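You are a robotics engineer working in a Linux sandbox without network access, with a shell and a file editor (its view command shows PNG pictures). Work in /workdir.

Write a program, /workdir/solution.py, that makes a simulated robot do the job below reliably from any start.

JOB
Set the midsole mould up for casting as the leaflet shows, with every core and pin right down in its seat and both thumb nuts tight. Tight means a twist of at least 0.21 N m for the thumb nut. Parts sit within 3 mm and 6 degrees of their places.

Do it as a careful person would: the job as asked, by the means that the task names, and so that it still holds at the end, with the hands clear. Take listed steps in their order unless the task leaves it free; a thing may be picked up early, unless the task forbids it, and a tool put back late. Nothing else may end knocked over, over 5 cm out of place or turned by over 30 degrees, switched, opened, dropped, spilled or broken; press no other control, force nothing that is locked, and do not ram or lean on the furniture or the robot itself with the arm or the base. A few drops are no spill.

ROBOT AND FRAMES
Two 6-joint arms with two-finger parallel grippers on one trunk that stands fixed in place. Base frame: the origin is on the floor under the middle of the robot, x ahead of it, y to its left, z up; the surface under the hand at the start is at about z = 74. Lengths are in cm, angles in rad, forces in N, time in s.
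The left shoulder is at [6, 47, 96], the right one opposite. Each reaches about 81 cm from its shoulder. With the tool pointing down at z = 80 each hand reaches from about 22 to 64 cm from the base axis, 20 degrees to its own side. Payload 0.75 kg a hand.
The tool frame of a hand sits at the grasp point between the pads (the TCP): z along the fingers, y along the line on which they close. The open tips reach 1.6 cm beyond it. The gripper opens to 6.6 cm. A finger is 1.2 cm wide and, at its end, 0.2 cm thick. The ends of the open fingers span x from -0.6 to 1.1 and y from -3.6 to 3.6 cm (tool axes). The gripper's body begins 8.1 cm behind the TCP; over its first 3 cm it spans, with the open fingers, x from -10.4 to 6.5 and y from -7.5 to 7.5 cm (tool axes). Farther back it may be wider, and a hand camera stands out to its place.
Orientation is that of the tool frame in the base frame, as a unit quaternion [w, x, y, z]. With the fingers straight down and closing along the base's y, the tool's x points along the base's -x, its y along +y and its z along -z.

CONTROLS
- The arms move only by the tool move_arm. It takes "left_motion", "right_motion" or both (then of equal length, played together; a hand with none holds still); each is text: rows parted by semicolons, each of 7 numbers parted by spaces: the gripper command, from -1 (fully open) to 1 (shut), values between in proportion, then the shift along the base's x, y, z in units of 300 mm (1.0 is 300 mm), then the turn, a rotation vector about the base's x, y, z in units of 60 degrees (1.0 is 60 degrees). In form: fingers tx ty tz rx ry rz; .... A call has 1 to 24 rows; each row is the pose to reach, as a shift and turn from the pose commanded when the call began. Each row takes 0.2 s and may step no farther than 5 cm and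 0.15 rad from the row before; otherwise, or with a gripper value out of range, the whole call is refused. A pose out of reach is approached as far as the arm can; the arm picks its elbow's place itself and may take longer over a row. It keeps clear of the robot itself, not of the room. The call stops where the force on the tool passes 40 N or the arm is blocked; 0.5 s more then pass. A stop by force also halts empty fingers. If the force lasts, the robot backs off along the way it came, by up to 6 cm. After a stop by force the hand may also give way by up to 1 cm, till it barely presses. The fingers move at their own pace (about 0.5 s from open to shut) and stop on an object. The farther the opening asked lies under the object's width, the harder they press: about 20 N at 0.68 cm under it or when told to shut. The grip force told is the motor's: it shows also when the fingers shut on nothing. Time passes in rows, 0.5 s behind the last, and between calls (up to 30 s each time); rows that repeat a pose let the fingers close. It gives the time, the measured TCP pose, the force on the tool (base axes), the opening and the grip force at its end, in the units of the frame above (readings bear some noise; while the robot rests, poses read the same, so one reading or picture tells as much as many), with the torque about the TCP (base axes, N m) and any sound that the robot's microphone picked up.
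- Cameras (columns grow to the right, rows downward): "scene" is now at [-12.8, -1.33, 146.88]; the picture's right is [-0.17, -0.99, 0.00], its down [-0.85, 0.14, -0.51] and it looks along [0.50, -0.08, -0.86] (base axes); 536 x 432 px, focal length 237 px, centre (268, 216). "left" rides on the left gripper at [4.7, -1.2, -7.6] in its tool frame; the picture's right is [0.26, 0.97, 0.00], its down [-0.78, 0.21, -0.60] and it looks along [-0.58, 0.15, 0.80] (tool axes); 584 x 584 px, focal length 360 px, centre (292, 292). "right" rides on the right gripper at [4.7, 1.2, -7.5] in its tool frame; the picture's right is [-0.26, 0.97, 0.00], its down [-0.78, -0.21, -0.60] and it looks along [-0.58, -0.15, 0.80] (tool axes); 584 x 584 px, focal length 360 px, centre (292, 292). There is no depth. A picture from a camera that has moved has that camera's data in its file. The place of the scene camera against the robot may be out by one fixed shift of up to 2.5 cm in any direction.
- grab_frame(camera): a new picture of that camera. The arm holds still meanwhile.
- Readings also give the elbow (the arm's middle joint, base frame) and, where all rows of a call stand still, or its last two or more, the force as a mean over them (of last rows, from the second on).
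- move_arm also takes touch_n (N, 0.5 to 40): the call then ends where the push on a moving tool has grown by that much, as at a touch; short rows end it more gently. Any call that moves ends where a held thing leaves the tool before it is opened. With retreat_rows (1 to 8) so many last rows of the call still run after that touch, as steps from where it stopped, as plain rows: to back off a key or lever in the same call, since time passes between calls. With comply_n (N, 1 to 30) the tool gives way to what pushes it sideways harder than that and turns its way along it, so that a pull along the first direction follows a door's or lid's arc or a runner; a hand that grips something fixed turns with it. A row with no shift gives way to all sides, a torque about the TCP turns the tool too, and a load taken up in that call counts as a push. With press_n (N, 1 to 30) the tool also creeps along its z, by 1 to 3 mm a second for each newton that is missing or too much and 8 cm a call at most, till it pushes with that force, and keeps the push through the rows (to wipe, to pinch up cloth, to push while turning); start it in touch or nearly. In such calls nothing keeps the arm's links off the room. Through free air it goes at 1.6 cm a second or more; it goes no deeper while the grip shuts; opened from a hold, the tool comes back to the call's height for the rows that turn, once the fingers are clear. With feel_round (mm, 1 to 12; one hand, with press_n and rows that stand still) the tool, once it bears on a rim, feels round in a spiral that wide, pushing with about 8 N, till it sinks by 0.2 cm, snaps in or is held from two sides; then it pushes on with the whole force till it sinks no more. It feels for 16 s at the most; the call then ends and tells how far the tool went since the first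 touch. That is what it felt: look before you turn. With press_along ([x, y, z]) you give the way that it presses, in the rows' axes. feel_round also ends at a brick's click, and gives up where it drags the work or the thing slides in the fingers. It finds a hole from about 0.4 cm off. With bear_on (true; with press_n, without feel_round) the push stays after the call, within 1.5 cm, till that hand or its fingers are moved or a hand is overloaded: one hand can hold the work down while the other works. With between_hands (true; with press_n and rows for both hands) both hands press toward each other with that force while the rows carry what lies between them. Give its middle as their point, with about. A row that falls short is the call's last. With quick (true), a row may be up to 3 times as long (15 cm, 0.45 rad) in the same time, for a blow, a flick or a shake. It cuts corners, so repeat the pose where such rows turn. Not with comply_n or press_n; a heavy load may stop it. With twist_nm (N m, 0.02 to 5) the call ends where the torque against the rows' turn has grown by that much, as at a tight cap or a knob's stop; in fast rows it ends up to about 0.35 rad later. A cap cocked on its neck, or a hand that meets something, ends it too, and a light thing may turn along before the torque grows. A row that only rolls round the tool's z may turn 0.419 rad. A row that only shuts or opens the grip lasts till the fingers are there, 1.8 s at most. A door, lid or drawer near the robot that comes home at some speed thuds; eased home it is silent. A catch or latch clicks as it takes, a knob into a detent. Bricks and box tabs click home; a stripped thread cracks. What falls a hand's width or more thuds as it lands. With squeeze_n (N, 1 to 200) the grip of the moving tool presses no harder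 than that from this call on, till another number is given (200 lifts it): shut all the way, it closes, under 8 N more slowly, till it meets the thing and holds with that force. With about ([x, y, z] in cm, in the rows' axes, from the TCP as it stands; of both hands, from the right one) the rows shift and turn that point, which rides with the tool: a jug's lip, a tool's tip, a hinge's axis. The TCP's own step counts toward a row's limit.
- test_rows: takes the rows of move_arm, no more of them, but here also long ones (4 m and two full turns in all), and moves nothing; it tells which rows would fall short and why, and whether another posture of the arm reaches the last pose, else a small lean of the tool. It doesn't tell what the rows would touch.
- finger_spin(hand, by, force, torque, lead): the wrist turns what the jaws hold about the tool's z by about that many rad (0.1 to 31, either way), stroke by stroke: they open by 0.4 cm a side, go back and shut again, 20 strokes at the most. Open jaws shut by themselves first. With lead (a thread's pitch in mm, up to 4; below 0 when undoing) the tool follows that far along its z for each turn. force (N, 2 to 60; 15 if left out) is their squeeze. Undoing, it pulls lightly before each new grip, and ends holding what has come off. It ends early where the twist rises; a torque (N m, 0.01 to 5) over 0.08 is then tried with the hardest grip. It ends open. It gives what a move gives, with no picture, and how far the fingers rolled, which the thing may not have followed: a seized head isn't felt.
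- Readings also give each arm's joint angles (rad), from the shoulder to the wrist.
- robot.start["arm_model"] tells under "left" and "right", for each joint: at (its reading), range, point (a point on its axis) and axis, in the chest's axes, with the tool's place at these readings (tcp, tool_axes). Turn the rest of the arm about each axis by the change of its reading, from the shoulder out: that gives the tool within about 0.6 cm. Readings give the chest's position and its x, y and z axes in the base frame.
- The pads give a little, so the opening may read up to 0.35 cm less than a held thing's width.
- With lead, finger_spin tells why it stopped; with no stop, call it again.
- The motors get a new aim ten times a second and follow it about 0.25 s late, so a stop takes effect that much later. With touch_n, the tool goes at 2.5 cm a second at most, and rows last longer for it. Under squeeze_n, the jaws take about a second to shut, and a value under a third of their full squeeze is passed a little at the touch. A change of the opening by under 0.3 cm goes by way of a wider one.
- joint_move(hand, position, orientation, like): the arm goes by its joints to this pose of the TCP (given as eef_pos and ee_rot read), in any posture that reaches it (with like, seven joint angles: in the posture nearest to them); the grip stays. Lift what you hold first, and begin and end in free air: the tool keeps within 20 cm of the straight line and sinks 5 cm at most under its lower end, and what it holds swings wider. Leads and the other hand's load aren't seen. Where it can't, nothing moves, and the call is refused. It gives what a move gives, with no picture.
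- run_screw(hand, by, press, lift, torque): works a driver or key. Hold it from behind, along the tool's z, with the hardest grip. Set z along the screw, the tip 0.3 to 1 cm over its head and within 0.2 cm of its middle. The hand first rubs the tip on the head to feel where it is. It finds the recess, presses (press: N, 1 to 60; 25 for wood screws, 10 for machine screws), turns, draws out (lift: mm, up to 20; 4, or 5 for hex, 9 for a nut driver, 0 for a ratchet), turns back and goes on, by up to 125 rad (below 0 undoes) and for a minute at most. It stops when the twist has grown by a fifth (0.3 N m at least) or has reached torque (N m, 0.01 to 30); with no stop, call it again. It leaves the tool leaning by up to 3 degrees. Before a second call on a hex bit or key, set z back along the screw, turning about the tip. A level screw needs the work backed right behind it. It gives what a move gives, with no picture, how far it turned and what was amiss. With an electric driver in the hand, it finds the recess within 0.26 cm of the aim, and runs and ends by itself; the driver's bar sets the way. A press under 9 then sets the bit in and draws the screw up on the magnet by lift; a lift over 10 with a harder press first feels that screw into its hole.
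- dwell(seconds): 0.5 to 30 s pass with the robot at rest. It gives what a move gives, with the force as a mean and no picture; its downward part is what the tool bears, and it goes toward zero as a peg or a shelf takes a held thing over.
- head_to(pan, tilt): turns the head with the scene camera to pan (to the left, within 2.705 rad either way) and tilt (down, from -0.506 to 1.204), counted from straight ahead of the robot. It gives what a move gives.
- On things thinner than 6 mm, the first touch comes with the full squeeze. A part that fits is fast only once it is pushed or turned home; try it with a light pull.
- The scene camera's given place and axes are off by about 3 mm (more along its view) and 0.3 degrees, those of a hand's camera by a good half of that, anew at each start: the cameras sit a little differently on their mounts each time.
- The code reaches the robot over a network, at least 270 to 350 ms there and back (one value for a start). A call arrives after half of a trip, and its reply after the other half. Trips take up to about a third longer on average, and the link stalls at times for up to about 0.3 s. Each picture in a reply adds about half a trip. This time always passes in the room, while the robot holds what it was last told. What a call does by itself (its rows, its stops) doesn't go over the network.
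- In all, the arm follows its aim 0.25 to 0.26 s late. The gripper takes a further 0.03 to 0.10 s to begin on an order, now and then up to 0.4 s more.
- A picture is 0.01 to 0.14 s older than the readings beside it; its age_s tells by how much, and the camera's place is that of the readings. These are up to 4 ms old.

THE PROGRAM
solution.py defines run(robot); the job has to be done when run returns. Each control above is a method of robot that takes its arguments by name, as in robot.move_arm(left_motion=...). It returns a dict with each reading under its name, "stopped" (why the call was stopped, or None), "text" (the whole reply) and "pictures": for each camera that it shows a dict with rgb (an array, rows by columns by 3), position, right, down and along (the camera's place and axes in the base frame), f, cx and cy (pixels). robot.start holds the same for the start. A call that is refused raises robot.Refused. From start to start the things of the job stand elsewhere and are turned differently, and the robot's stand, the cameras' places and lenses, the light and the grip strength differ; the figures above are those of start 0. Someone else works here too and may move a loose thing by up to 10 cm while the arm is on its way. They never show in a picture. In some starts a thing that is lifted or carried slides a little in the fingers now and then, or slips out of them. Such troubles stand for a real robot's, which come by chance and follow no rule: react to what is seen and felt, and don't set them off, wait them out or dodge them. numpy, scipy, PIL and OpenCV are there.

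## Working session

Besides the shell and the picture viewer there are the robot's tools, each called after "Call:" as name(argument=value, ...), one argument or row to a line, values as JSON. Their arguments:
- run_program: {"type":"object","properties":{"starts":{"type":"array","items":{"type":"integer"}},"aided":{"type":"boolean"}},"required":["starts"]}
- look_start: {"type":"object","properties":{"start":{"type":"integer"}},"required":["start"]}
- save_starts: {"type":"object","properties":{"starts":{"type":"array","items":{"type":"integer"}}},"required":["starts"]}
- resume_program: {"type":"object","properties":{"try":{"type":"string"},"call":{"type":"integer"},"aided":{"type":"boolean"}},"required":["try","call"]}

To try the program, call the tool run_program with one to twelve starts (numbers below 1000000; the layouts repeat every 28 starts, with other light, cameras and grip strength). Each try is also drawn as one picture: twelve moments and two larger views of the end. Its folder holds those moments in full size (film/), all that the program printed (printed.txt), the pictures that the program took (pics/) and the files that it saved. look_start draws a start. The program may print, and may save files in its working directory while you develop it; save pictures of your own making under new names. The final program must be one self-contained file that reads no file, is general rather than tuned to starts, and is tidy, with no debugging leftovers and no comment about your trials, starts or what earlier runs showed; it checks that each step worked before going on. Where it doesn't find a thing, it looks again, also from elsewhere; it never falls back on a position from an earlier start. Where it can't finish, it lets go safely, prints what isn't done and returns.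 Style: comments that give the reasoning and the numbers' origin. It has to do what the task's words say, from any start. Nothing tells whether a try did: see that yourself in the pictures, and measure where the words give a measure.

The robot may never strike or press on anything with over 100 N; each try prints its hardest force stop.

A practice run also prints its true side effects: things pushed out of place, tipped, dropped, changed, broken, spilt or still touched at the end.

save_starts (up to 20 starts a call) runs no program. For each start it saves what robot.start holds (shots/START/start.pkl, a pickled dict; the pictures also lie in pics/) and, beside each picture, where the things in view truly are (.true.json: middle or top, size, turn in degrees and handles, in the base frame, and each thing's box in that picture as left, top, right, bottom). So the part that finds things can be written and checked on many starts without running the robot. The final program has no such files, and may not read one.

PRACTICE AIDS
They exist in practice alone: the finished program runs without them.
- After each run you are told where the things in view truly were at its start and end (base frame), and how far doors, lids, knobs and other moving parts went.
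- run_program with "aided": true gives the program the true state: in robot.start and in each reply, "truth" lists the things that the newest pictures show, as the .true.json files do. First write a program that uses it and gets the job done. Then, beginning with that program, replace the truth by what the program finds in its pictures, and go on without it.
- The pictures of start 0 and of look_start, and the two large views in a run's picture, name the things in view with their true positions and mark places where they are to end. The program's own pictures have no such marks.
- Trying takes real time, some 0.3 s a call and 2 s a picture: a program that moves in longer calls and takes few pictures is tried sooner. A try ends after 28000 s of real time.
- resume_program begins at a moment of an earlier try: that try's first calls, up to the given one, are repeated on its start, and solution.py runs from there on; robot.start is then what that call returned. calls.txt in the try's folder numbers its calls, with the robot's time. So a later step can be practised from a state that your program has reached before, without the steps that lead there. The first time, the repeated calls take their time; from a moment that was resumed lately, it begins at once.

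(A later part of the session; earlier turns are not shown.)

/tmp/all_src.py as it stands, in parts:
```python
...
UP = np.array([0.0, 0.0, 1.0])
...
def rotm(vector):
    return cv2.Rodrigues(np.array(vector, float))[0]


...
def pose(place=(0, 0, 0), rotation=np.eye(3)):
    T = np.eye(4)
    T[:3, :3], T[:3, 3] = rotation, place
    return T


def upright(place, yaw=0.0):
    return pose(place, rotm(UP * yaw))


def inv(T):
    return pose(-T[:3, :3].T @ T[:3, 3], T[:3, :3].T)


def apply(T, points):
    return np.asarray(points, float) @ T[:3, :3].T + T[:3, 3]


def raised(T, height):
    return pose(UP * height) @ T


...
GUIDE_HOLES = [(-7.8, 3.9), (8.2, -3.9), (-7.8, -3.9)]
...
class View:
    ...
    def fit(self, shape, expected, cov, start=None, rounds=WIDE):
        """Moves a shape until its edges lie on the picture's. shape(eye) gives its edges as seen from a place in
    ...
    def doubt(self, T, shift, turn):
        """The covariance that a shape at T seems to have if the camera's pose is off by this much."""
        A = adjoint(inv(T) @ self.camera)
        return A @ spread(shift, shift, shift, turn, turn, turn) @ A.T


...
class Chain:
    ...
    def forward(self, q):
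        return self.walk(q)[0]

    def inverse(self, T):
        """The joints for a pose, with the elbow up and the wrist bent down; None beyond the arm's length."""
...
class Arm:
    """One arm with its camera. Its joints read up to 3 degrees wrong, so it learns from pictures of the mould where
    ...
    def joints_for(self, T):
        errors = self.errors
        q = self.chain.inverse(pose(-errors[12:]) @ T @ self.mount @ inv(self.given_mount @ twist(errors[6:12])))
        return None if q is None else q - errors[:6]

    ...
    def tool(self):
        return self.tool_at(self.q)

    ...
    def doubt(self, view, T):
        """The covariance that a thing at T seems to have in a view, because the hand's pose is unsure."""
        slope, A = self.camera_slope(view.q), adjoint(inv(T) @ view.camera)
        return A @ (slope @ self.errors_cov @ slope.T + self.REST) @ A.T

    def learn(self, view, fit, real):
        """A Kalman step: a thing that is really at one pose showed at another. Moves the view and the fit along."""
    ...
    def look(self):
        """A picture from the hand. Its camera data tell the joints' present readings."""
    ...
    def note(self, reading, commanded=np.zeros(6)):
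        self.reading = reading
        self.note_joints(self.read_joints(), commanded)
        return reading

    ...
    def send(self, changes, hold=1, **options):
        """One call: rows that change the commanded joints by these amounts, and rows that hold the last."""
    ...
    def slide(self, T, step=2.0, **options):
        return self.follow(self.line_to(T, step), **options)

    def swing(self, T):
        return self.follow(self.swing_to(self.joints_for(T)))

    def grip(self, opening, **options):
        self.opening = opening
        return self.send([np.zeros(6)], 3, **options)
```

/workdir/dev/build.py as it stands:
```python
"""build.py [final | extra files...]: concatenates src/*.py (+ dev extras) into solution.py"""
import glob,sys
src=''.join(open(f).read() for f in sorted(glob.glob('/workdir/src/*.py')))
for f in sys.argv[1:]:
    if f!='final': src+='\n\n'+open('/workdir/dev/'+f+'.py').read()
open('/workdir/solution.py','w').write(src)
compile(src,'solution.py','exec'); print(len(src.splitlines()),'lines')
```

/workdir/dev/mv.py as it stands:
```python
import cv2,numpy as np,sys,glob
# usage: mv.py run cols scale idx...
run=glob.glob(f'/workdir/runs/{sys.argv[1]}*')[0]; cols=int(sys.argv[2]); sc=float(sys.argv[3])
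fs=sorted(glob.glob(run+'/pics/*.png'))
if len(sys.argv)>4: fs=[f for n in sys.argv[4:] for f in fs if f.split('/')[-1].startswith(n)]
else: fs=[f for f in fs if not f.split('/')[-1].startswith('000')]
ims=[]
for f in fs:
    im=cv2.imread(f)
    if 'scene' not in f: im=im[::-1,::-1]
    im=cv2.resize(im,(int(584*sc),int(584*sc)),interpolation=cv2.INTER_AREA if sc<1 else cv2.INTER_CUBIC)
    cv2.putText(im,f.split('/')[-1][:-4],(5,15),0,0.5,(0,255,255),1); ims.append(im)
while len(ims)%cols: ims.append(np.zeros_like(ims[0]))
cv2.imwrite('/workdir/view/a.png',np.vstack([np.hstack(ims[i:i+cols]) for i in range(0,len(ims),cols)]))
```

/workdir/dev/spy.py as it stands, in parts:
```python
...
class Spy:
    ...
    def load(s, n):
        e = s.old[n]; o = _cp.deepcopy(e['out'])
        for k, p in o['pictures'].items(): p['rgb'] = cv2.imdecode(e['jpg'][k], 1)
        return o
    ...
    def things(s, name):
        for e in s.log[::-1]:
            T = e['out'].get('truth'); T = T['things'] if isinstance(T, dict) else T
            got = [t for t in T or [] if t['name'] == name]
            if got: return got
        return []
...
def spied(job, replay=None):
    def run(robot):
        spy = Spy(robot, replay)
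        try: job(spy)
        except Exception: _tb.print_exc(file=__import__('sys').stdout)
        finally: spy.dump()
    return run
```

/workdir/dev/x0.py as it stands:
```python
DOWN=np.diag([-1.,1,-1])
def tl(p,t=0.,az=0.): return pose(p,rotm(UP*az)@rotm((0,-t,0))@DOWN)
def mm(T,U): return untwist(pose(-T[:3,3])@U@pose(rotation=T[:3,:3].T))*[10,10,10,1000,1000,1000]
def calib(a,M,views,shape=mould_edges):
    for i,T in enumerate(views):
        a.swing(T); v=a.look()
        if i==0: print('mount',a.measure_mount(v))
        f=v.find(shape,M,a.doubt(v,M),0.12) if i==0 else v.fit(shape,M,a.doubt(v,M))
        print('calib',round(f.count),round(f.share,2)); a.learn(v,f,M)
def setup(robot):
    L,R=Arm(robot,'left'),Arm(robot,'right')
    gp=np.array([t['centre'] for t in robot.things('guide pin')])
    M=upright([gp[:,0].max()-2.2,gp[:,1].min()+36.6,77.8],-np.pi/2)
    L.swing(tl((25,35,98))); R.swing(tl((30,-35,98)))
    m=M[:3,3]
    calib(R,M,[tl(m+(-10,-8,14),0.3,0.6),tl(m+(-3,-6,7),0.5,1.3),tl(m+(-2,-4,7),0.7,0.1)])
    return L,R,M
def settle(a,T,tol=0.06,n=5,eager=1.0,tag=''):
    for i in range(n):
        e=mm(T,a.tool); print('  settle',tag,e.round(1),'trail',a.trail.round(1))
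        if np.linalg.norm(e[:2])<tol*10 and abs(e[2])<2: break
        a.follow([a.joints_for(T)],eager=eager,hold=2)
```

Call:
run_program(
  starts=[0,11],
  aided=true,
)

```text
start 0: the program ran to its end; ended at 168 s after 96 calls; force stops 0; side effects: none; picture: runs/009_start0/film.png
truly, at the start (base frame, cm): core pin middle [46.8, -28.4, 76.0], turned -90.0 degrees; core pin middle [46.8, -32.2, 76.0], turned -90.0 degrees; core pin middle [51.2, -32.2, 76.0], turned -90.0 degrees; core pin middle [46.8, -36.0, 76.0], turned -90.0 degrees; core pin middle [51.2, -36.0, 76.0], turned -90.0 degrees; sprue bush middle [40.3, -30.7, 75.1], turned -110.0 degrees; guide pin middle [51.2, -39.8, 77.0], turned -90.0 degrees; guide pin middle [46.8, -43.6, 77.0], turned -90.0 degrees; guide pin middle [51.2, -43.6, 77.0], turned -90.0 degrees; heel core middle [32.1, -17.2, 75.1], turned -75.0 degrees; ball core middle [29.8, -25.6, 75.1], turned 146.0 degrees; arch core middle [33.1, -33.8, 74.6], turned -19.0 degrees; cover plate middle [34.4, 0.7, 75.6], turned -92.0 degrees; thumb nut middle [42.1, 20.4, 74.7], turned 68.0 degrees; thumb nut middle [54.2, 16.9, 74.7], turned 123.0 degrees
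truly, at the end (base frame, cm): core pin middle [46.8, -28.4, 76.0], turned -90.0 degrees; core pin middle [51.2, -28.4, 76.0], turned -90.0 degrees; core pin middle [51.2, -32.2, 76.0], turned -90.0 degrees; core pin middle [51.2, -36.0, 76.0], turned -90.0 degrees; sprue bush middle [40.3, -30.7, 75.1], turned -110.0 degrees; heel core middle [32.1, -17.2, 75.1], turned -75.0 degrees; ball core middle [29.8, -25.6, 75.1], turned 146.0 degrees; arch core middle [33.1, -33.8, 74.6], turned -19.0 degrees; cover plate middle [34.4, 0.7, 75.6], turned -92.0 degrees; thumb nut middle [42.1, 20.4, 74.7], turned 68.0 degrees; thumb nut middle [54.2, 16.9, 74.7], turned 123.0 degrees; leaflet middle [72.7, -9.8, 87.3], turned -84.0 degrees
3 -2.5] trail [ 0.1 -0.6 -0.9 -1.   0.2  1. ]
  settle  [-0.1 -1.3 -0.6 -3.4  5.4 -2.5] trail [ 1.  -1.   0.1 -0.5 -0.2  1. ]
  settle  [ 0.9  0.3  1.7  4.3 -4.4 -1.1] trail [ 1.  -0.8  0.7 -1.  -0.3  1. ]
  settle  [ 0.5  0.1  1.6  3.2 -2.5 -2.9] trail [ 1.   0.7 -0.3 -1.   0.8  0.7]
  down [ 0.2  0.1 -0.9  2.  -4.3  2.3]
q [ 0.852  0.691  1.383 -0.373  0.603  0.692]
  swing [-1.   1.3 -4.  -7.5 -2.2 -2.5]
  dwell [-0.1  0.1  1.1 -0.1 -0.6  0. ] [-0.1 -0.2 -0.4]
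  dwell [ 0.2  0.9  2.3 -1.9 -0.1  0. ] [-0.4 -0.6 -1.3]
  settle  [ -0.2  -0.1  -3.9 -12.3  -6.   -3. ] trail [-1.   0.4  0.7  1.  -1.  -1. ]
  settle  [-0.8 -0.2 -4.7  0.6  6.  -3.4] trail [-0.9 -1.   0.6  0.6 -0.  -1. ]
  settle  [-0.5 -1.   0.8 -3.2  0.3  6.3] trail [-0.  -0.7 -1.  -1.   0.9  0.6]
  settle  [ 1.5 -0.9  1.1 -0.8 -7.2  2.7] trail [ 1.   1.  -1.   0.2 -0.2  1. ]
  settle  [-0.4  0.1 -1.   1.   5.1 -1.2] trail [ 1.   0.9 -0.8 -0.1  0.8  1. ]
  settle  [ 0.5  0.9  0.1 -0.7 -6.3  1.5] trail [ 0.3 -1.   1.   0.5 -0.5 -0. ]
  down [ 0.4 -1.5  0.6 -5.3 -2.6 -0.5]
q [ 0.67   0.524  1.626 -0.286  0.681  0.723]
  swing [ 0.1 -0.9  3.4  4.8 -0.6  2.3]
  dwell [-0.2 -0.2  2.  -0.1 -1.9  0. ] [-0.2 -0.2 -0.4]
  dwell [ 0.9  0.8  3.4 -1.8 -2.7  0. ] [-0.7 -0.2 -1.3]
  settle  [-0.7 -0.   0.2 -2.9 -9.4 -1.2] trail [-0.5  0.9 -0.2  1.   0.2 -1. ]
  settle  [-2.7  0.1 -2.9 -5.5  5.  -0.5] trail [-1.   0.8 -1.   1.   0.7 -1. ]
  settle  [ 0.5 -0.1  0.8 -0.8  5.4  1. ] trail [-0.3 -0.6  0.  -0.2 -1.   0.5]
  settle  [ 2.4  1.   1.7  4.9 -4.5 -2.4] trail [ 1.  -1.   1.  -1.  -1.   0.8]
  settle  [ 0.2 -0.5 -0.8  3.1 -2.  -0.2] trail [ 1.  -0.9  0.3 -1.   0.9  0.8]
  settle  [-0.5 -0.1 -0.7 -3.9 -3.6  8.4] trail [ 0.5  0.5 -1.  -0.   1.   1. ]
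  down [ 0.7  0.5  0.3  3.6 -4.9 -0. ]
q [ 0.672  0.432  1.878 -0.624  0.469  1.128]
  swing [ 2.   2.6  3.7  6.1 -7.4  3.8]
  dwell [-0.   0.5  0.5  0.1  0.2  0. ] [-0.2 -0.2 -0.4]
  dwell [ 0.1  1.1  1.6 -0.   0.   0. ] [-0.6 -0.4 -1. ]
  settle  [-0.1 -1.8 -3.3 -6.   0.1 -9.8] trail [-1.   0.6  0.7  1.  -1.  -1. ]
  settle  [-1.   0.9 -0.1  1.8  1.6  8.3] trail [-1.  -0.9 -1.  -0.1 -0.2  0.9]
  settle  [ -1.1  -1.3  -3.  -10.    6.4   0.1] trail [-1.   0.6 -1.  -0.6 -0.   1. ]
  settle  [  0.6   0.2   1.    7.5  -3.3 -13.5] trail [-1.  -0.9 -0.9  1.  -0.9 -1. ]
  settle  [-1.5 -0.4 -2.5 -3.   6.6  2.3] trail [-1.   0.8  0.6  0.2  0.3 -0.1]
  settle  [-0.2 -0.8  0.4 -5.4  1.5 -0.1] trail [-1.  -0.9 -0.9 -0.9 -0.4  1. ]
  down [ 0.1 -1.  -1.6 -3.8  2.  -3.6]

start 11: the program ran to its end; ended at 172 s after 93 calls; force stops 0; side effects: none; picture: runs/009_start11/film.png
truly, at the start (base frame, cm): core pin middle [56.8, -28.4, 76.0], turned -90.0 degrees; core pin middle [61.2, -28.4, 76.0], turned -90.0 degrees; core pin middle [56.8, -32.2, 76.0], turned -90.0 degrees; core pin middle [61.2, -32.2, 76.0], turned -90.0 degrees; core pin middle [56.8, -36.0, 76.0], turned -90.0 degrees; core pin middle [61.2, -36.0, 76.0], turned -90.0 degrees; sprue bush middle [46.8, -44.4, 75.1], turned -150.0 degrees; guide pin middle [61.2, -39.8, 77.0], turned -90.0 degrees; guide pin middle [56.8, -43.6, 77.0], turned -90.0 degrees; guide pin middle [61.2, -43.6, 77.0], turned -90.0 degrees; heel core middle [46.0, -21.1, 75.1], turned 154.0 degrees; ball core middle [47.6, -34.6, 75.1], turned -114.0 degrees; arch core middle [41.3, -35.3, 74.6], turned -63.0 degrees; cover plate middle [44.5, -2.8, 75.6], turned -92.0 degrees; thumb nut middle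 [51.0, 25.1, 74.7], turned 158.0 degrees; thumb nut middle [55.4, 17.2, 74.7], turned 77.0 degrees
truly, at the end (base frame, cm): core pin middle [56.8, -28.4, 76.0], turned -90.0 degrees; core pin middle [61.2, -28.4, 76.0], turned -90.0 degrees; core pin middle [56.8, -32.2, 76.0], turned -90.0 degrees; core pin middle [61.2, -32.2, 76.0], turned -90.0 degrees; core pin middle [56.8, -36.0, 76.0], turned -90.0 degrees; core pin middle [61.2, -36.0, 76.0], turned -90.0 degrees; sprue bush middle [46.8, -44.4, 75.1], turned -150.0 degrees; guide pin middle [61.2, -39.8, 77.0], turned -90.0 degrees; heel core middle [46.0, -21.1, 75.1], turned 154.0 degrees; ball core middle [47.6, -34.6, 75.1], turned -114.0 degrees; arch core middle [41.3, -35.3, 74.6], turned -63.0 degrees; cover plate middle [44.5, -2.8, 75.6], turned -92.0 degrees; thumb nut middle [51.0, 25.1, 74.7], turned 158.0 degrees; thumb nut middle [55.4, 17.2, 74.7], turned 77.0 degrees; leaflet middle [82.4, -7.5, 87.3], turned -91.0 degrees
 0.5 -0.3  2.5  2.3  2.8] trail [-0.9 -1.   0.8 -1.  -1.   1. ]
  settle  [ 1.2 -0.5  2.1 -2.2 -6.7 -2.6] trail [-0.6 -0.7  1.  -1.  -0.3  1. ]
  settle  [-0.5  0.2  1.7  0.5 -2.7  2.6] trail [-0.5  0.8  0.7 -1.   0.3  1. ]
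  settle  [ 0.3 -0.8  0.3 -2.2 -3.5 -2.8] trail [-0.1  1.  -0.9 -1.   0.2  1. ]
  down [ 0.6 -0.6 -0.7 -0.7 -0.7 -3.3]
q [ 0.533  0.617  1.506 -0.115  0.568  0.196]
  swing [ -4.   -1.4  -3.3 -17.5   8.9  -5. ]
  dwell [-0.2  0.3  1.3  0.  -1.2  0. ] [-0.2 -0.2 -0.5]
  dwell [-0.1  0.1  2.6  0.  -1.6  0. ] [-0.5 -0.3 -0.8]
  settle  [-0.2 -1.  -2.6 -7.   7.9 -1.8] trail [-0.9  0.6  0.6  1.  -0.7 -1. ]
  settle  [-1.2  1.1 -4.4 -2.6  1.3  0.1] trail [-0.9 -1.   0.5  1.   0.2 -1. ]
  settle  [ 0.2  1.4  1.7  2.8 -2.9  2.2] trail [-1.  -0.9 -0.7  0.7  1.  -0.7]
  settle  [-1.2 -2.9 -1.1 -7.6  5.1 -3.6] trail [-0.4  1.   0.2  0.2  0.1  0.1]
  settle  [ 0.1 -0.4  0.4  1.  -0.9  2.6] trail [ 1.   1.  -1.   0.3 -0.7  0.1]
  settle  [ 0.9 -0.3 -0.1 -0.5 -2.5  1.2] trail [ 1.   0.9 -0.8 -0.8  1.   1. ]
  down [-1.3  0.7 -1.7 -4.   4.9  1. ]
q [0.387 0.808 1.076 0.008 1.302 0.133]
  swing [ 2.1 -0.1  0.2  5.5  1.7 -2.8]
  dwell [ 0.1  0.4  0.8  0.  -0.3  0. ] [-0.2 -0.  -0.4]
  dwell [ 0.3  0.6  2.1  0.1 -1.2  0. ] [-0.5  0.  -0.9]
  settle  [ 2.  -1.4  0.5 -1.4  0.8 -3.1] trail [ 0.9  0.6  0.7 -0.8 -0.8  1. ]
  settle  [-2.9 -0.2 -5.9 -3.4 10.7 -3.8] trail [ 0.5 -0.8 -0.8  0.3 -0.1  0.2]
  settle  [-1.8 -0.5 -3.1 -7.1  9.5  2.3] trail [-1.  -1.  -1.  -0.1 -0.3 -0.6]
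  settle  [ 0.9  1.4  2.5  5.5 -8.9  0.7] trail [-1.  -0.6 -1.   0.4  0.3 -0.5]
  settle  [ 0.3  0.   1.5 -1.6 -8.8  3. ] trail [-1.   0.9 -1.   0.2  1.  -0.4]
  settle  [-1.4 -0.1  0.8 -2.5  3.1 -1.4] trail [-1.   1.  -1.   1.   0.4 -0.8]
  down [ 0.4 -1.1 -0.  -4.3 -4.2  1.9]
q [ 0.317  0.63   1.431  0.05   0.838 -0.148]
  swing [ 0.5  0.4  0.2  5.2  1.1 -2.7]
  dwell [ 0.1  0.1  1.1  0.  -0.7  0. ] [-0.2 -0.  -0.4]
  dwell [ 0.5  0.5  2.9  0.1 -2.3  0. ] [-0.6  0.1 -1.1]
  settle  [-2.2 -0.5 -0.9 -2.3 -1.4  5.5] trail [ 0.7  1.  -1.  -0.8  0.5 -0.2]
  settle  [-3.2  0.9 -4.1  7.4 13.7 -5.8] trail [-1.   0.8 -1.  -1.   1.   0.9]
  settle  [-1.6 -1.  -1.4 -5.   3.6  3.2] trail [-1.  -0.9 -1.  -0.4  0.5 -0.4]
  settle  [ 1.2  2.1 -0.4 10.9 -2.9 -5. ] trail [-1.   0.8 -0.7 -0.7  1.   0.9]
  settle  [ 0.3 -0.4 -0.5 -1.  -1.9  1.3] trail [-0.8 -1.   0.9 -0.8  1.  -0.4]
  settle  [-0.2  2.4  1.7  9.9  5.  -9.4] trail [ 0.4 -1.  -0.1 -0.6 -0.3 -0.2]
  down [ 0.5 -1.1 -1.1 -1.1 -2.5  0.4]
```

```bash
cd /workdir/dev && cat > t2.py <<'EOF'
from lib import *
class R: pass
log=pickle.load(open('../runs/009_start0/log.pkl','rb')); r=R(); r.start=dict(log[0]['out'])
r.start['pictures']={k:dict(p,rgb=cv2.imdecode(log[0]['jpg'][k],1)) for k,p in r.start['pictures'].items()}
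a=Arm(r,'right'); C=a.chain.forward(a.q); qc=a.q
for i,e in enumerate(log[1:],1):
    if e['name']=='grab_frame': continue
    if e['name']=='move_arm':
        if 'right_motion' not in e['kw']: continue
        row=np.array(e['kw']['right_motion'].split(';')[-1].split(),float)
        C=pose(C[:3,3]+row[1:4]*30,rotm(row[4:]*np.pi/3)@C[:3,:3])
    q0=a.q; a.note(e['out']); qc0=qc; qc=a.chain.inverse(C)
    f=lambda x:' '.join('%6.1f'%v for v in np.clip(x*1000,-999,999))
    if 10<i<58: print('%3d %s'%(i,e['name'][0]),'dcmd',f(qc-qc0),'| dq',f(a.q-q0),'| lag',f(qc-a.q))
print(log[20]['out']['text'])
EOF
python3 t2.py
```

```text
 11 d dcmd    0.0    0.0    0.0    0.0    0.0    0.0 | dq   -0.1    0.3    0.9   -0.2   -0.4    0.0 | lag   -2.3    4.3   -0.3   11.1   -4.2   -3.1
 12 d dcmd    0.0    0.0    0.0    0.0    0.0    0.0 | dq   -0.4    0.4    1.6   -0.0   -1.7    0.0 | lag   -1.9    3.8   -2.0   11.1   -2.5   -3.1
 13 m dcmd    5.6  -24.4   16.2    9.4   -6.8    3.5 | dq    2.3   -0.1   16.9    5.2  -10.4    9.0 | lag    1.4  -20.4   -2.6   15.3    1.2   -8.6
 14 m dcmd    2.5   -7.4  -10.0   -7.3    9.8   -9.7 | dq    1.8   -4.4   -0.7    0.1   12.3   -5.0 | lag    2.1  -23.4  -11.9    7.9   -1.4  -13.3
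 15 m dcmd    0.7   -1.6   -2.8   -2.2   -9.2   -1.2 | dq    3.8   -1.8   -0.6   -8.1   -9.4    0.0 | lag   -1.0  -23.1  -14.1   13.8   -1.2  -14.5
 16 m dcmd   -5.1   11.7   -1.8   10.1    8.5   -0.5 | dq   -0.2   -0.9    0.1    6.9    7.3    0.0 | lag   -5.9  -10.5  -16.0   16.9   -0.0  -15.1
 17 m dcmd   -2.9   14.7   -2.0   -7.3   -7.9   -0.6 | dq   -1.3    0.6   -1.3   -1.7   -4.8    0.0 | lag   -7.5    3.7  -16.7   11.3   -3.1  -15.6
 18 m dcmd   -1.6    4.2   -0.5    6.4    1.1   -0.4 | dq   -2.8    0.3   -0.5    1.8   -2.3   -2.0 | lag   -6.4    7.6  -16.7   16.0    0.4  -14.0
 19 m dcmd    5.5   35.6   29.5  -28.4  -48.4   39.1 | dq    1.6   36.3   20.0  -32.1  -50.7   44.0 | lag   -2.5    7.0   -7.3   19.6    2.7  -18.9
 20 m dcmd -363.3 -124.3   18.2  805.0 -170.7 -999.0 | dq -369.8  -95.1   23.8  845.1 -172.4 -999.0 | lag    4.0  -22.2  -12.9  -20.4    4.4   18.8
 21 m dcmd    8.4   95.2   35.1   46.1 -105.1  -59.7 | dq    6.4   71.9   24.3   44.9 -101.9  -61.0 | lag    6.0    1.1   -2.1  -19.2    1.2   20.1
 22 d dcmd    0.0    0.0    0.0    0.0    0.0    0.0 | dq    0.1    0.6    0.5   -0.0    0.3    0.0 | lag    5.9    0.5   -2.6  -19.2    0.8   20.1
 23 d dcmd    0.0    0.0    0.0    0.0    0.0    0.0 | dq    0.0    0.3    1.8    0.0   -0.2    0.0 | lag    5.9    0.2   -4.4  -19.2    1.0   20.1
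 24 m dcmd    2.1  -32.2   10.1  -12.2   -4.0   12.1 | dq    2.5   -3.9    7.5   -4.8   -3.6    3.0 | lag    5.5  -28.1   -1.7  -26.6    0.6   29.2
 25 m dcmd   -5.3   -5.2   -2.6   -2.5    0.0    6.4 | dq   -1.8   -8.9    3.5    4.9   -3.2   -2.0 | lag    2.0  -24.4   -7.8  -34.0    3.8   37.6
 26 m dcmd    5.3   32.0  -11.6   -6.6   12.2    7.6 | dq   -0.5    0.2    1.7  -12.1    9.3   16.0 | lag    7.8    7.4  -21.0  -28.5    6.8   29.2
 27 m dcmd    1.7    3.5   -5.3   11.3  -12.1  -11.3 | dq   -0.0    6.8   -8.2   12.1  -12.6  -12.0 | lag    9.5    4.2  -18.1  -29.3    7.3   29.9
 28 m dcmd    1.8  -32.0   14.2  -11.4   11.9   11.3 | dq    4.7   -5.0    5.9   -8.0    8.9    9.0 | lag    6.6  -22.8   -9.8  -32.6   10.3   32.2
 29 m dcmd   -6.0   32.0  -14.2   11.3  -11.9  -11.2 | dq   -0.1    3.1   -5.0    5.0    0.6   -6.0 | lag    0.7    6.0  -19.0  -26.3   -2.2   27.0
 30 m dcmd   -2.8   37.8   24.9   42.2  -46.9  -47.0 | dq   -4.7   37.7   12.3   46.9  -46.6  -52.0 | lag    2.6    6.1   -6.3  -31.1   -2.5   31.9
 31 m dcmd  -62.5  -45.5 -319.6 -461.9  755.4  408.4 | dq  -62.0  -14.9 -315.6 -479.7  750.9  433.0 | lag    2.2  -24.5  -10.4  -13.3    2.1    7.3
 32 m dcmd    5.9   81.8   65.6   12.8 -116.1  -13.7 | dq    1.0   48.9   69.7    6.7 -122.4  -14.0 | lag    7.0    8.4  -14.4   -7.1    8.4    7.7
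 33 d dcmd    0.0    0.0    0.0    0.0    0.0    0.0 | dq   -0.5    0.5    0.2    1.8   -0.1    0.0 | lag    7.5    7.9  -14.6   -8.9    8.5    7.7
 34 d dcmd    0.0    0.0    0.0    0.0    0.0    0.0 | dq    0.4    0.4    0.0    0.1    0.6    0.0 | lag    7.1    7.5  -14.6   -9.1    7.9    7.7
 35 m dcmd    0.6    1.1  -11.9   -8.2   10.1   -0.3 | dq    0.9    0.2   -0.1   -3.7   -0.2   -2.0 | lag    6.8    8.4  -26.5  -13.5   18.1    9.4
 36 m dcmd   -3.5    0.4   -7.3    7.0    6.0    9.0 | dq   -0.3    2.7  -14.4   -0.1   19.1    7.0 | lag    3.6    6.1  -19.4   -6.5    5.0   11.4
 37 m dcmd   -0.6  -23.1   12.2    2.4  -13.7   -7.5 | dq   -0.1   -0.0    3.1    6.0  -17.9   -2.0 | lag    3.0  -16.9  -10.3  -10.0    9.2    5.8
 38 m dcmd   -0.4   -7.0    4.4   -9.3    9.7   -3.3 | dq   -0.1   -0.6    0.1   -7.0    9.3   -1.0 | lag    2.8  -23.3   -5.9  -12.3    9.6    3.5
 39 m dcmd    0.1   -1.9    4.1    7.6   -8.3   -2.0 | dq    0.2   -0.6    0.4    1.1    0.1   -2.0 | lag    2.7  -24.6   -2.2   -5.7    1.2    3.5
 40 m dcmd   -0.4   -1.1    3.8    2.5   -4.8   -0.0 | dq    0.1   -0.9    0.9    0.0   -0.5    0.0 | lag    2.3  -24.8    0.7   -3.2   -3.2    3.5
 41 m dcmd   -0.5   62.5   20.0    3.3  -52.3   -1.3 | dq   -0.1   30.2   25.3    6.0  -53.5   -2.0 | lag    1.9    7.5   -4.7   -5.9   -2.1    4.2
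 42 m dcmd  419.0  -98.1   34.6 -696.7 -336.4  999.0 | dq  421.8  -63.6   41.8 -720.0 -349.0  999.0 | lag   -0.9  -26.9  -11.8   17.4   10.5  -12.9
 43 m dcmd   -6.8   88.9   33.2  -62.8  -76.8   86.6 | dq   -1.5   60.0   27.3  -71.2  -67.3  103.0 | lag   -6.2    2.0   -5.9   25.8    1.1  -29.2
 44 d dcmd    0.0    0.0    0.0    0.0    0.0    0.0 | dq   -0.1    0.5    0.4    0.1    0.1    0.0 | lag   -6.1    1.4   -6.4   25.8    1.0  -29.2
 45 d dcmd    0.0    0.0    0.0    0.0    0.0    0.0 | dq    0.3    0.7    1.2   -0.1   -0.1    0.0 | lag   -6.4    0.8   -7.6   25.9    1.1  -29.2
 46 m dcmd   -5.6  -31.9    0.9   18.5   -8.8  -26.3 | dq   -6.4   -1.9    0.9   14.2   -7.7  -26.0 | lag   -5.6  -29.2   -7.6   30.1   -0.1  -29.5
 47 m dcmd    6.0   -1.8  -13.0    3.7   -1.3    3.6 | dq    0.0   -4.8   -1.0    9.9   -5.6   -3.0 | lag    0.4  -26.2  -19.7   23.9    4.2  -22.9
 48 m dcmd    0.9   31.7    7.0  -12.6   12.0    8.9 | dq   -0.0    3.1    1.0   -5.0    8.7    0.0 | lag    1.3    2.4  -13.7   16.3    7.5  -14.0
 49 m dcmd    0.8   -9.8   -6.9   -0.8  -12.1    2.7 | dq    1.7    0.5   -4.2   -1.8   -3.6    3.0 | lag    0.4   -8.0  -16.4   17.4   -1.0  -14.2
 50 m dcmd   -6.0  -22.0   14.1   11.7   -0.8    0.4 | dq   -1.8   -0.7    0.2   12.9   -2.1    4.0 | lag   -3.8  -29.3   -2.5   16.1    0.3  -17.8
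 51 m dcmd    6.0    0.1    3.1  -12.5   12.2  -11.9 | dq    1.3   -1.5    6.4  -17.9    5.5  -11.0 | lag    0.9  -27.6   -5.8   21.6    7.0  -18.7
 52 m dcmd   -3.0   68.1    9.4  -46.7  -45.7   67.8 | dq   -0.2   33.8   12.5  -38.3  -41.0   63.0 | lag   -1.9    6.6   -8.8   13.1    2.2  -13.9
 53 m dcmd -217.2 -278.6   88.4  795.4  466.9 -999.0 | dq -217.0 -247.2   76.5  809.9  468.6 -999.0 | lag   -2.0  -24.8    3.2   -1.3    0.5   -1.7
 54 m dcmd    5.7   90.1   54.0  -13.2 -129.1    9.7 | dq    1.5   54.6   63.8   -9.1 -132.7    4.0 | lag    2.2   10.7   -6.6   -5.4    4.1    4.1
 55 d dcmd    0.0    0.0    0.0    0.0    0.0    0.0 | dq    0.8    0.5    0.6   -1.8    0.2    0.0 | lag    1.5   10.2   -7.2   -3.6    3.9    4.1
 56 d dcmd    0.0    0.0    0.0    0.0    0.0    0.0 | dq    0.5    0.0    1.7    0.2   -0.2    0.0 | lag    0.9   10.1   -8.8   -3.8    4.1    4.1
 57 m dcmd   -4.5    2.1  -12.7   -4.0    9.3    5.3 | dq   -1.3    5.0   -1.1    0.2    3.6    2.0 | lag   -2.3    7.2  -20.4   -8.0    9.8    7.3
t: 38.5
left_eef_pos: [24.84, 34.97, 98.33]
left_ee_rot: [0.007, 0.0, 1.0, -0.01]
left_ft_force: [1.2, 0.3, -0.7]
left_ft_torque: [0.02, 0.0, 0.0]
left_width: 6.59
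left_gripper_force: 0.1
left_joint angles: [0.56, -0.433, 0.0, 2.253, 0.01, 1.299, 0.557]
left_elbow: [-0.09, 50.82, 125.7]
right_eef_pos: [51.99, -14.86, 89.04]
right_ee_rot: [0.262, -0.422, 0.859, 0.123]
right_ft_force: [4.4, 3.5, -1.7]
right_ft_torque: [-0.05, 0.04, 0.08]
right_width: 6.59
right_gripper_force: 0.0
right_joint angles: [0.541, 0.48, 0.0, 1.583, 0.377, 0.552, -0.642]
right_elbow: [22.4, -37.09, 119.79]
right joints allow a turn about the tool's z of: [3.665, -2.443]
chest position: [-0.0, 0.0, 95.99]
chest axes: [[1.0, 0.0, 0.0], [0.0, 1.0, 0.0], [0.0, 0.0, 1.0]]
head pan, tilt: [-0.166, 1.035]
```

```bash
cd /workdir && cat >> dev/x0.py <<'EOF'
TIP=np.array([0.33,0,1.6])
def at_tip(p,t,az,back=0.):
    T=tl(p,t,az); return T@pose(-TIP+[0,0,back])
def okq(a,T):
    q=a.joints_for(T); return q is not None and q[2]>0.62 and q[4]>0.3 and q[1]<1.15 and abs(q[5])<2.9
def show(a,o,tag=''):
    print(tag,'|',o['stopped'],'| tip',apply(a.tool,TIP).round(2),'F',a.force,'w',a.width,o[a.side+'_gripper_force'],'t',o['t'],[l for l in o['text'].split('\n') if not l.startswith(('left','right','chest','head','t:'))])
def tru(robot,name,p):
    t=min(robot.things(name),key=lambda t:np.linalg.norm(np.array(t['centre'])-p)); return t['centre'],t['yaw'],t['tilt']
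def still(a,n=2,**kw):
    return a.send([np.zeros(6)],n-1,**kw)
EOF
cat > dev/x2.py <<'EOF'
def job(robot):
    L,R,M=setup(robot); m=M[:3,3]
    pins=[m[:2]+d for d in [(-2.2,-36.6),(2.2,-36.6),(2.2,-32.8)]]
    for k,(pin,hole) in enumerate(zip(pins,GUIDE_HOLES)):
        h=apply(M,(*hole,0)); az=np.arctan2(h[1]+47,h[0]-6); depth=[1.2,1.6,1.0][k]
        t=next(t for t in np.arange(0,1,0.05) if okq(R,at_tip(h+(0,0,2),t,az)) and okq(R,at_tip(h+(0,0,8),t,az)))
        G=at_tip((*pin,79.2-depth),t,[0.,0.8,0.4][k]); print('tilt',t,R.joints_for(G))
        R.opening=2.6; R.swing(raised(G,9)); R.slide(raised(G,3),hold=2); R.look(); show(R,R.slide(G,step=1,hold=2),'at pin')
        show(R,R.grip(0),'grip'); held=inv(R.tool)@upright((*pin,74.8)); R.look(); print(tru(robot,'guide pin',(*pin,77)))
        show(R,R.slide(raised(G,4),step=1),'lift'); R.slide(raised(G,9)); R.look(); print(tru(robot,'guide pin',R.tool[:3,3]),apply(R.tool@held,(0,0,2.2)))
        P=at_tip(h+(0,0,4.4-depth),t,az); P=pose(h-apply(P@held,(0,0,0)))@P
        R.swing(raised(P,6)); R.slide(raised(P,2.5),hold=2); v=R.look(); f=v.fit(mould_edges,M,R.doubt(v,M)); R.learn(v,f,M)
        print(f.share,tru(robot,'guide pin',R.tool[:3,3]),apply(R.tool@held,(0,0,2.2)))
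        off=pose([(0,0,0),(0.2,0.1,0),(0,0,0)][k])
        show(R,R.slide(off@raised(P,0.4),step=0.5,hold=2),'hover'); R.look(); print('foot-hole',apply(R.tool@held,(0,0,0))-h,tru(robot,'guide pin',R.tool[:3,3]),h)
        if k==2:
            show(R,R.slide(raised(P,-3),step=0.3,hold=2),'plain')
        else:
            down=R.tool[:3,:3]@R.chain.forward(R.q)[:3,:3].T
            show(R,still(R,2,press_n=10,feel_round=4,press_along=list(down.T@-UP)),'feel')
        R.look(); print('foot-hole',apply(R.tool@held,(0,0,0))-h,tru(robot,'guide pin',R.tool[:3,3]))
        show(R,R.grip(2.6),'open'); R.slide(raised(R.tool,6)); R.look(); print(tru(robot,'guide pin',h))
run=spied(job)
EOF
python3 dev/build.py spy x0 x2
```

```text
833 lines
```

Call:
run_program(
  starts=[0],
  aided=true,
)

```text
start 0: the program ran to its end; ended at 129 s after 65 calls; force stops 0; side effects: none; picture: runs/010_start0/film.png
truly, at the start (base frame, cm): core pin middle [46.8, -28.4, 76.0], turned -90.0 degrees; core pin middle [46.8, -32.2, 76.0], turned -90.0 degrees; core pin middle [51.2, -32.2, 76.0], turned -90.0 degrees; core pin middle [46.8, -36.0, 76.0], turned -90.0 degrees; core pin middle [51.2, -36.0, 76.0], turned -90.0 degrees; sprue bush middle [40.3, -30.7, 75.1], turned -110.0 degrees; guide pin middle [51.2, -39.8, 77.0], turned -90.0 degrees; guide pin middle [46.8, -43.6, 77.0], turned -90.0 degrees; guide pin middle [51.2, -43.6, 77.0], turned -90.0 degrees; heel core middle [32.1, -17.2, 75.1], turned -75.0 degrees; ball core middle [29.8, -25.6, 75.1], turned 146.0 degrees; arch core middle [33.1, -33.8, 74.6], turned -19.0 degrees; cover plate middle [34.4, 0.7, 75.6], turned -92.0 degrees; thumb nut middle [42.1, 20.4, 74.7], turned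 68.0 degrees; thumb nut middle [54.2, 16.9, 74.7], turned 123.0 degrees
truly, at the end (base frame, cm): sprue bush middle [40.3, -30.7, 75.1], turned -110.0 degrees; guide pin middle [41.0, 4.6, 74.6], turned 180.0 degrees; guide pin middle [48.8, -7.0, 77.6], turned 77.0 degrees; heel core middle [32.1, -17.2, 75.1], turned -75.0 degrees; ball core middle [29.8, -25.6, 75.1], turned 146.0 degrees; arch core middle [33.1, -33.8, 74.6], turned -19.0 degrees; cover plate middle [34.4, 0.7, 75.6], turned -92.0 degrees; thumb nut middle [42.1, 20.4, 74.7], turned 68.0 degrees; thumb nut middle [54.2, 16.9, 74.7], turned 123.0 degrees; leaflet middle [72.7, -9.8, 87.3], turned -84.0 degrees
2] w 0.0 16.1 t 59.4 ['the right tool went since the first touch: [-0.49, -0.36, 0.0]']
foot-hole [-0.409 -0.422 -2.394] ([51.2, -39.8, 77.0], -90.0, 0)
open | None | tip [52.54  0.04 77.97] F [3.1 3.4 1.3] w 2.61 0.0 t 62.9 []
([51.2, -39.8, 77.0], -90.0, 0)
tilt 0.0 [ 0.097  0.562  1.698 -0.039  0.844 -0.664]
at pin | None | tip [ 50.83 -43.61  77.28] F [ 0.5 -0.8  1.6] w 2.61 0.1 t 74.0 []
grip | None | tip [ 51.02 -44.19  77.31] F [ 2.6 -2.3  4.4] w 0.86 20.7 t 75.8 []
([51.1, -43.5, 77.0], -108.0, 3)
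lift | None | tip [ 50.71 -43.07  81.37] F [ 0.   0.8 -4.8] w 0.86 20.2 t 78.3 []
([51.3, -42.7, 86.4], -108.0, 4) [ 51.264 -42.698  86.405]
0.9969666329625885 ([45.7, -15.2, 82.7], -115.0, 4) [ 45.547 -15.198  82.538]
hover | None | tip [ 44.93 -15.76  80.37] F [0.3 0.5 1.5] w 0.82 19.5 t 87.9 []
foot-hole [0.069 0.076 0.071] ([45.3, -15.1, 80.2], -114.0, 2) [ 45.1 -15.2  77.8]
feel | stopped in row 2 (right hand): the held thing left the tool; the commanded pose is now the measured one | tip [ 44.94 -16.01  79.51] F [1.  1.5 0.5] w 0.0 15.6 t 95.5 ['the right tool went since the first touch: [-0.13, -0.36, -0.65]', 'stopped in row 2 (right hand): the held thing left the tool; the commanded pose is now the measured one']
foot-hole [ 0.078 -0.164 -0.753] ([48.8, -7.0, 77.6], 77.0, 90)
open | None | tip [ 44.95 -16.03  79.5 ] F [ 0.9  0.2 -0.1] w 2.61 0.1 t 97.8 []
([48.8, -7.0, 77.6], 77.0, 90)
tilt 0.2 [ 0.156  0.469  1.863  0.044  0.582 -0.267]
at pin | None | tip [ 51.15 -39.77  78.21] F [0.3 0.4 1.7] w 2.61 0.0 t 107.5 []
grip | None | tip [ 51.15 -39.93  78.15] F [ 0.1 -1.8  4.4] w 0.97 19.6 t 109.3 []
([51.1, -39.7, 77.0], -95.0, 3)
lift | None | tip [ 51.12 -39.78  82.28] F [ 0.7  0.8 -4.2] w 0.97 20.0 t 111.8 []
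([51.2, -39.6, 86.2], -96.0, 3) [ 51.157 -39.688  86.256]
0.8803329986123287 ([45.3, 1.3, 82.8], -68.0, 3) [45.261  0.862 82.673]
hover | None | tip [45.    0.59 81.11] F [-1.7 -2.2  1.2] w 0.97 20.1 t 122.5 []
foot-hole [-0.119 -0.022 -0.008] ([45.1, 1.2, 80.1], -68.0, 2) [45.1  0.8 77.8]
plain | stopped in row 6 (right hand): the held thing left the tool; the commanded pose is now the measured one | tip [45.04  0.56 79.29] F [-0.7 -0.1 -1.8] w 0.0 15.9 t 124.9 ['stopped in row 6 (right hand): the held thing left the tool; the commanded pose is now the measured one']
foot-hole [-0.065 -0.097 -1.862] ([41.0, 4.6, 74.6], 180.0, 90)
open | None | tip [45.06  0.47 79.34] F [-4.2 -4.8 -0.1] w 2.61 0.1 t 127.2 []
([41.0, 4.6, 74.6], 180.0, 90)
```

```bash
cd /workdir && head -14 runs/010_start0/printed.txt | cut -c1-260; ls runs/010_start0/pics | grep png | tr '\n' ' '; python3 dev/mv.py 010 5 0.62 0 >/dev/null; python3 - <<'EOF'
import glob,subprocess
fs=sorted(f.split('/')[-1][:3] for f in glob.glob('/workdir/runs/010*/pics/*right.png'))[4:]
subprocess.run(['python3','/workdir/dev/mv.py','010','5','0.62']+fs[:15])
EOF
```

```text
mount True
calib 308 0.99
calib 314 1.0
calib 198 0.94
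tilt 0.4 [ 0.129  0.303  2.245 -0.287  0.168  0.402]
at pin | None | tip [ 46.73 -43.76  77.46] F [ 1.5 -1.4  2.3] w 2.61 0.1 t 25.3 []
grip | None | tip [ 46.62 -43.81  77.38] F [0.8 0.4 2.2] w 0.0 15.2 t 27.1 []
([46.9, -43.6, 77.0], -92.0, 5)
lift | None | tip [ 46.56 -43.46  81.88] F [ 0.5  0.  -3.8] w 0.0 15.8 t 29.6 []
([46.7, -43.6, 77.0], -92.0, 0) [ 46.88  -43.139  86.678]
0.9854890602375932 ([51.2, -39.8, 77.0], -90.0, 0) [53.168  0.324 81.786]
hover | None | tip [52.87  0.29 80.1 ] F [1.4 0.4 1.8] w 0.0 16.2 t 40.0 []
foot-hole [-0.083 -0.16  -0.245] ([51.2, -39.8, 77.0], -90.0, 0) [52.9  0.8 77.8]
feel | None | tip [52.52  0.02 77.93] F [ 1.3  1.1 13.2] w 0.0 16.1 t 59.4 ['the right tool went since the first touch: [-0.49, -0.36, 0.0]']
000_left.png 000_right.png 000_scene.png 005_right.png 008_right.png 010_right.png 014_right.png 018_right.png 021_right.png 025_right.png 027_right.png 030_right.png 034_right.png 038_right.png 041_right.png 045_right.png 049_right.png 051_right.png 054_right.png 057_right.png 061_right.png 065_right.png 068_right.png 072_right.png 074_right.png 077_right.png 080_right.png 
```

View /workdir/view/a.png

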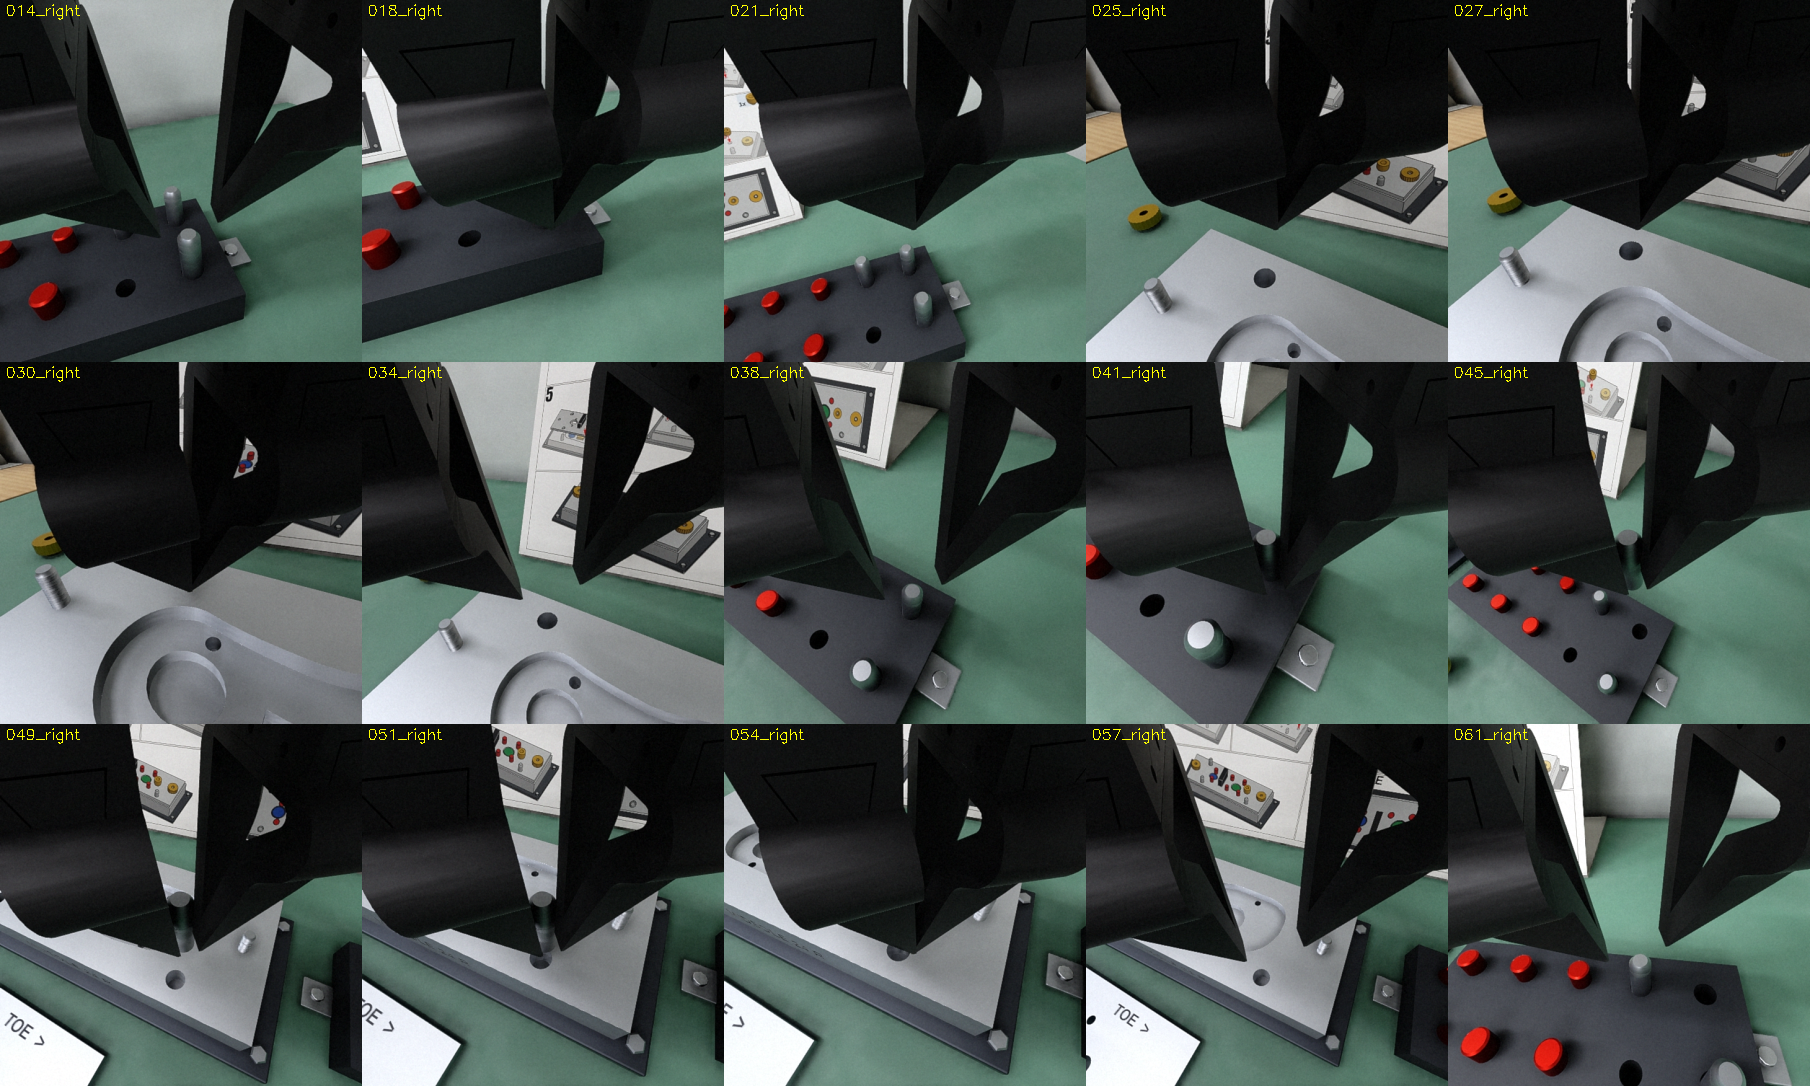

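```bash
cd /workdir && cat > dev/x3.py <<'EOF'
def job(robot):
    L,R,M=setup(robot); m=M[:3,3]
    pin=m[:2]+(-2.2,-36.6)
    R.opening=3; R.swing(at_tip((*pin,85),0,0))
    for depth in (1.0,2.2):
      for x in (0.3,0.0,0.6,-0.3,0.9,-0.6,1.2,1.5):
        G=tl((*pin,79.2-depth),0,0)@pose((-x,0,-1.6))
        R.slide(raised(G,3.5)); R.slide(G,step=0.7,hold=1); p0=apply(inv(R.tool),(*pin,79.2))
        o=R.grip(0); w0=R.width; R.note(robot.dwell(seconds=1)); R.look(); t=tru(robot,'guide pin',(*pin,77))
        print('depth',depth,'x',x,'top in tool',p0.round(2),'->',apply(inv(R.tool),(*pin,79.2)).round(2),'w',w0,R.width,o['right_gripper_force'],'F',R.force,t)
        R.grip(3)
    R.slide(raised(G,8))
run=spied(job)
EOF
python3 dev/build.py spy x0 x3
```

```text
823 lines
```

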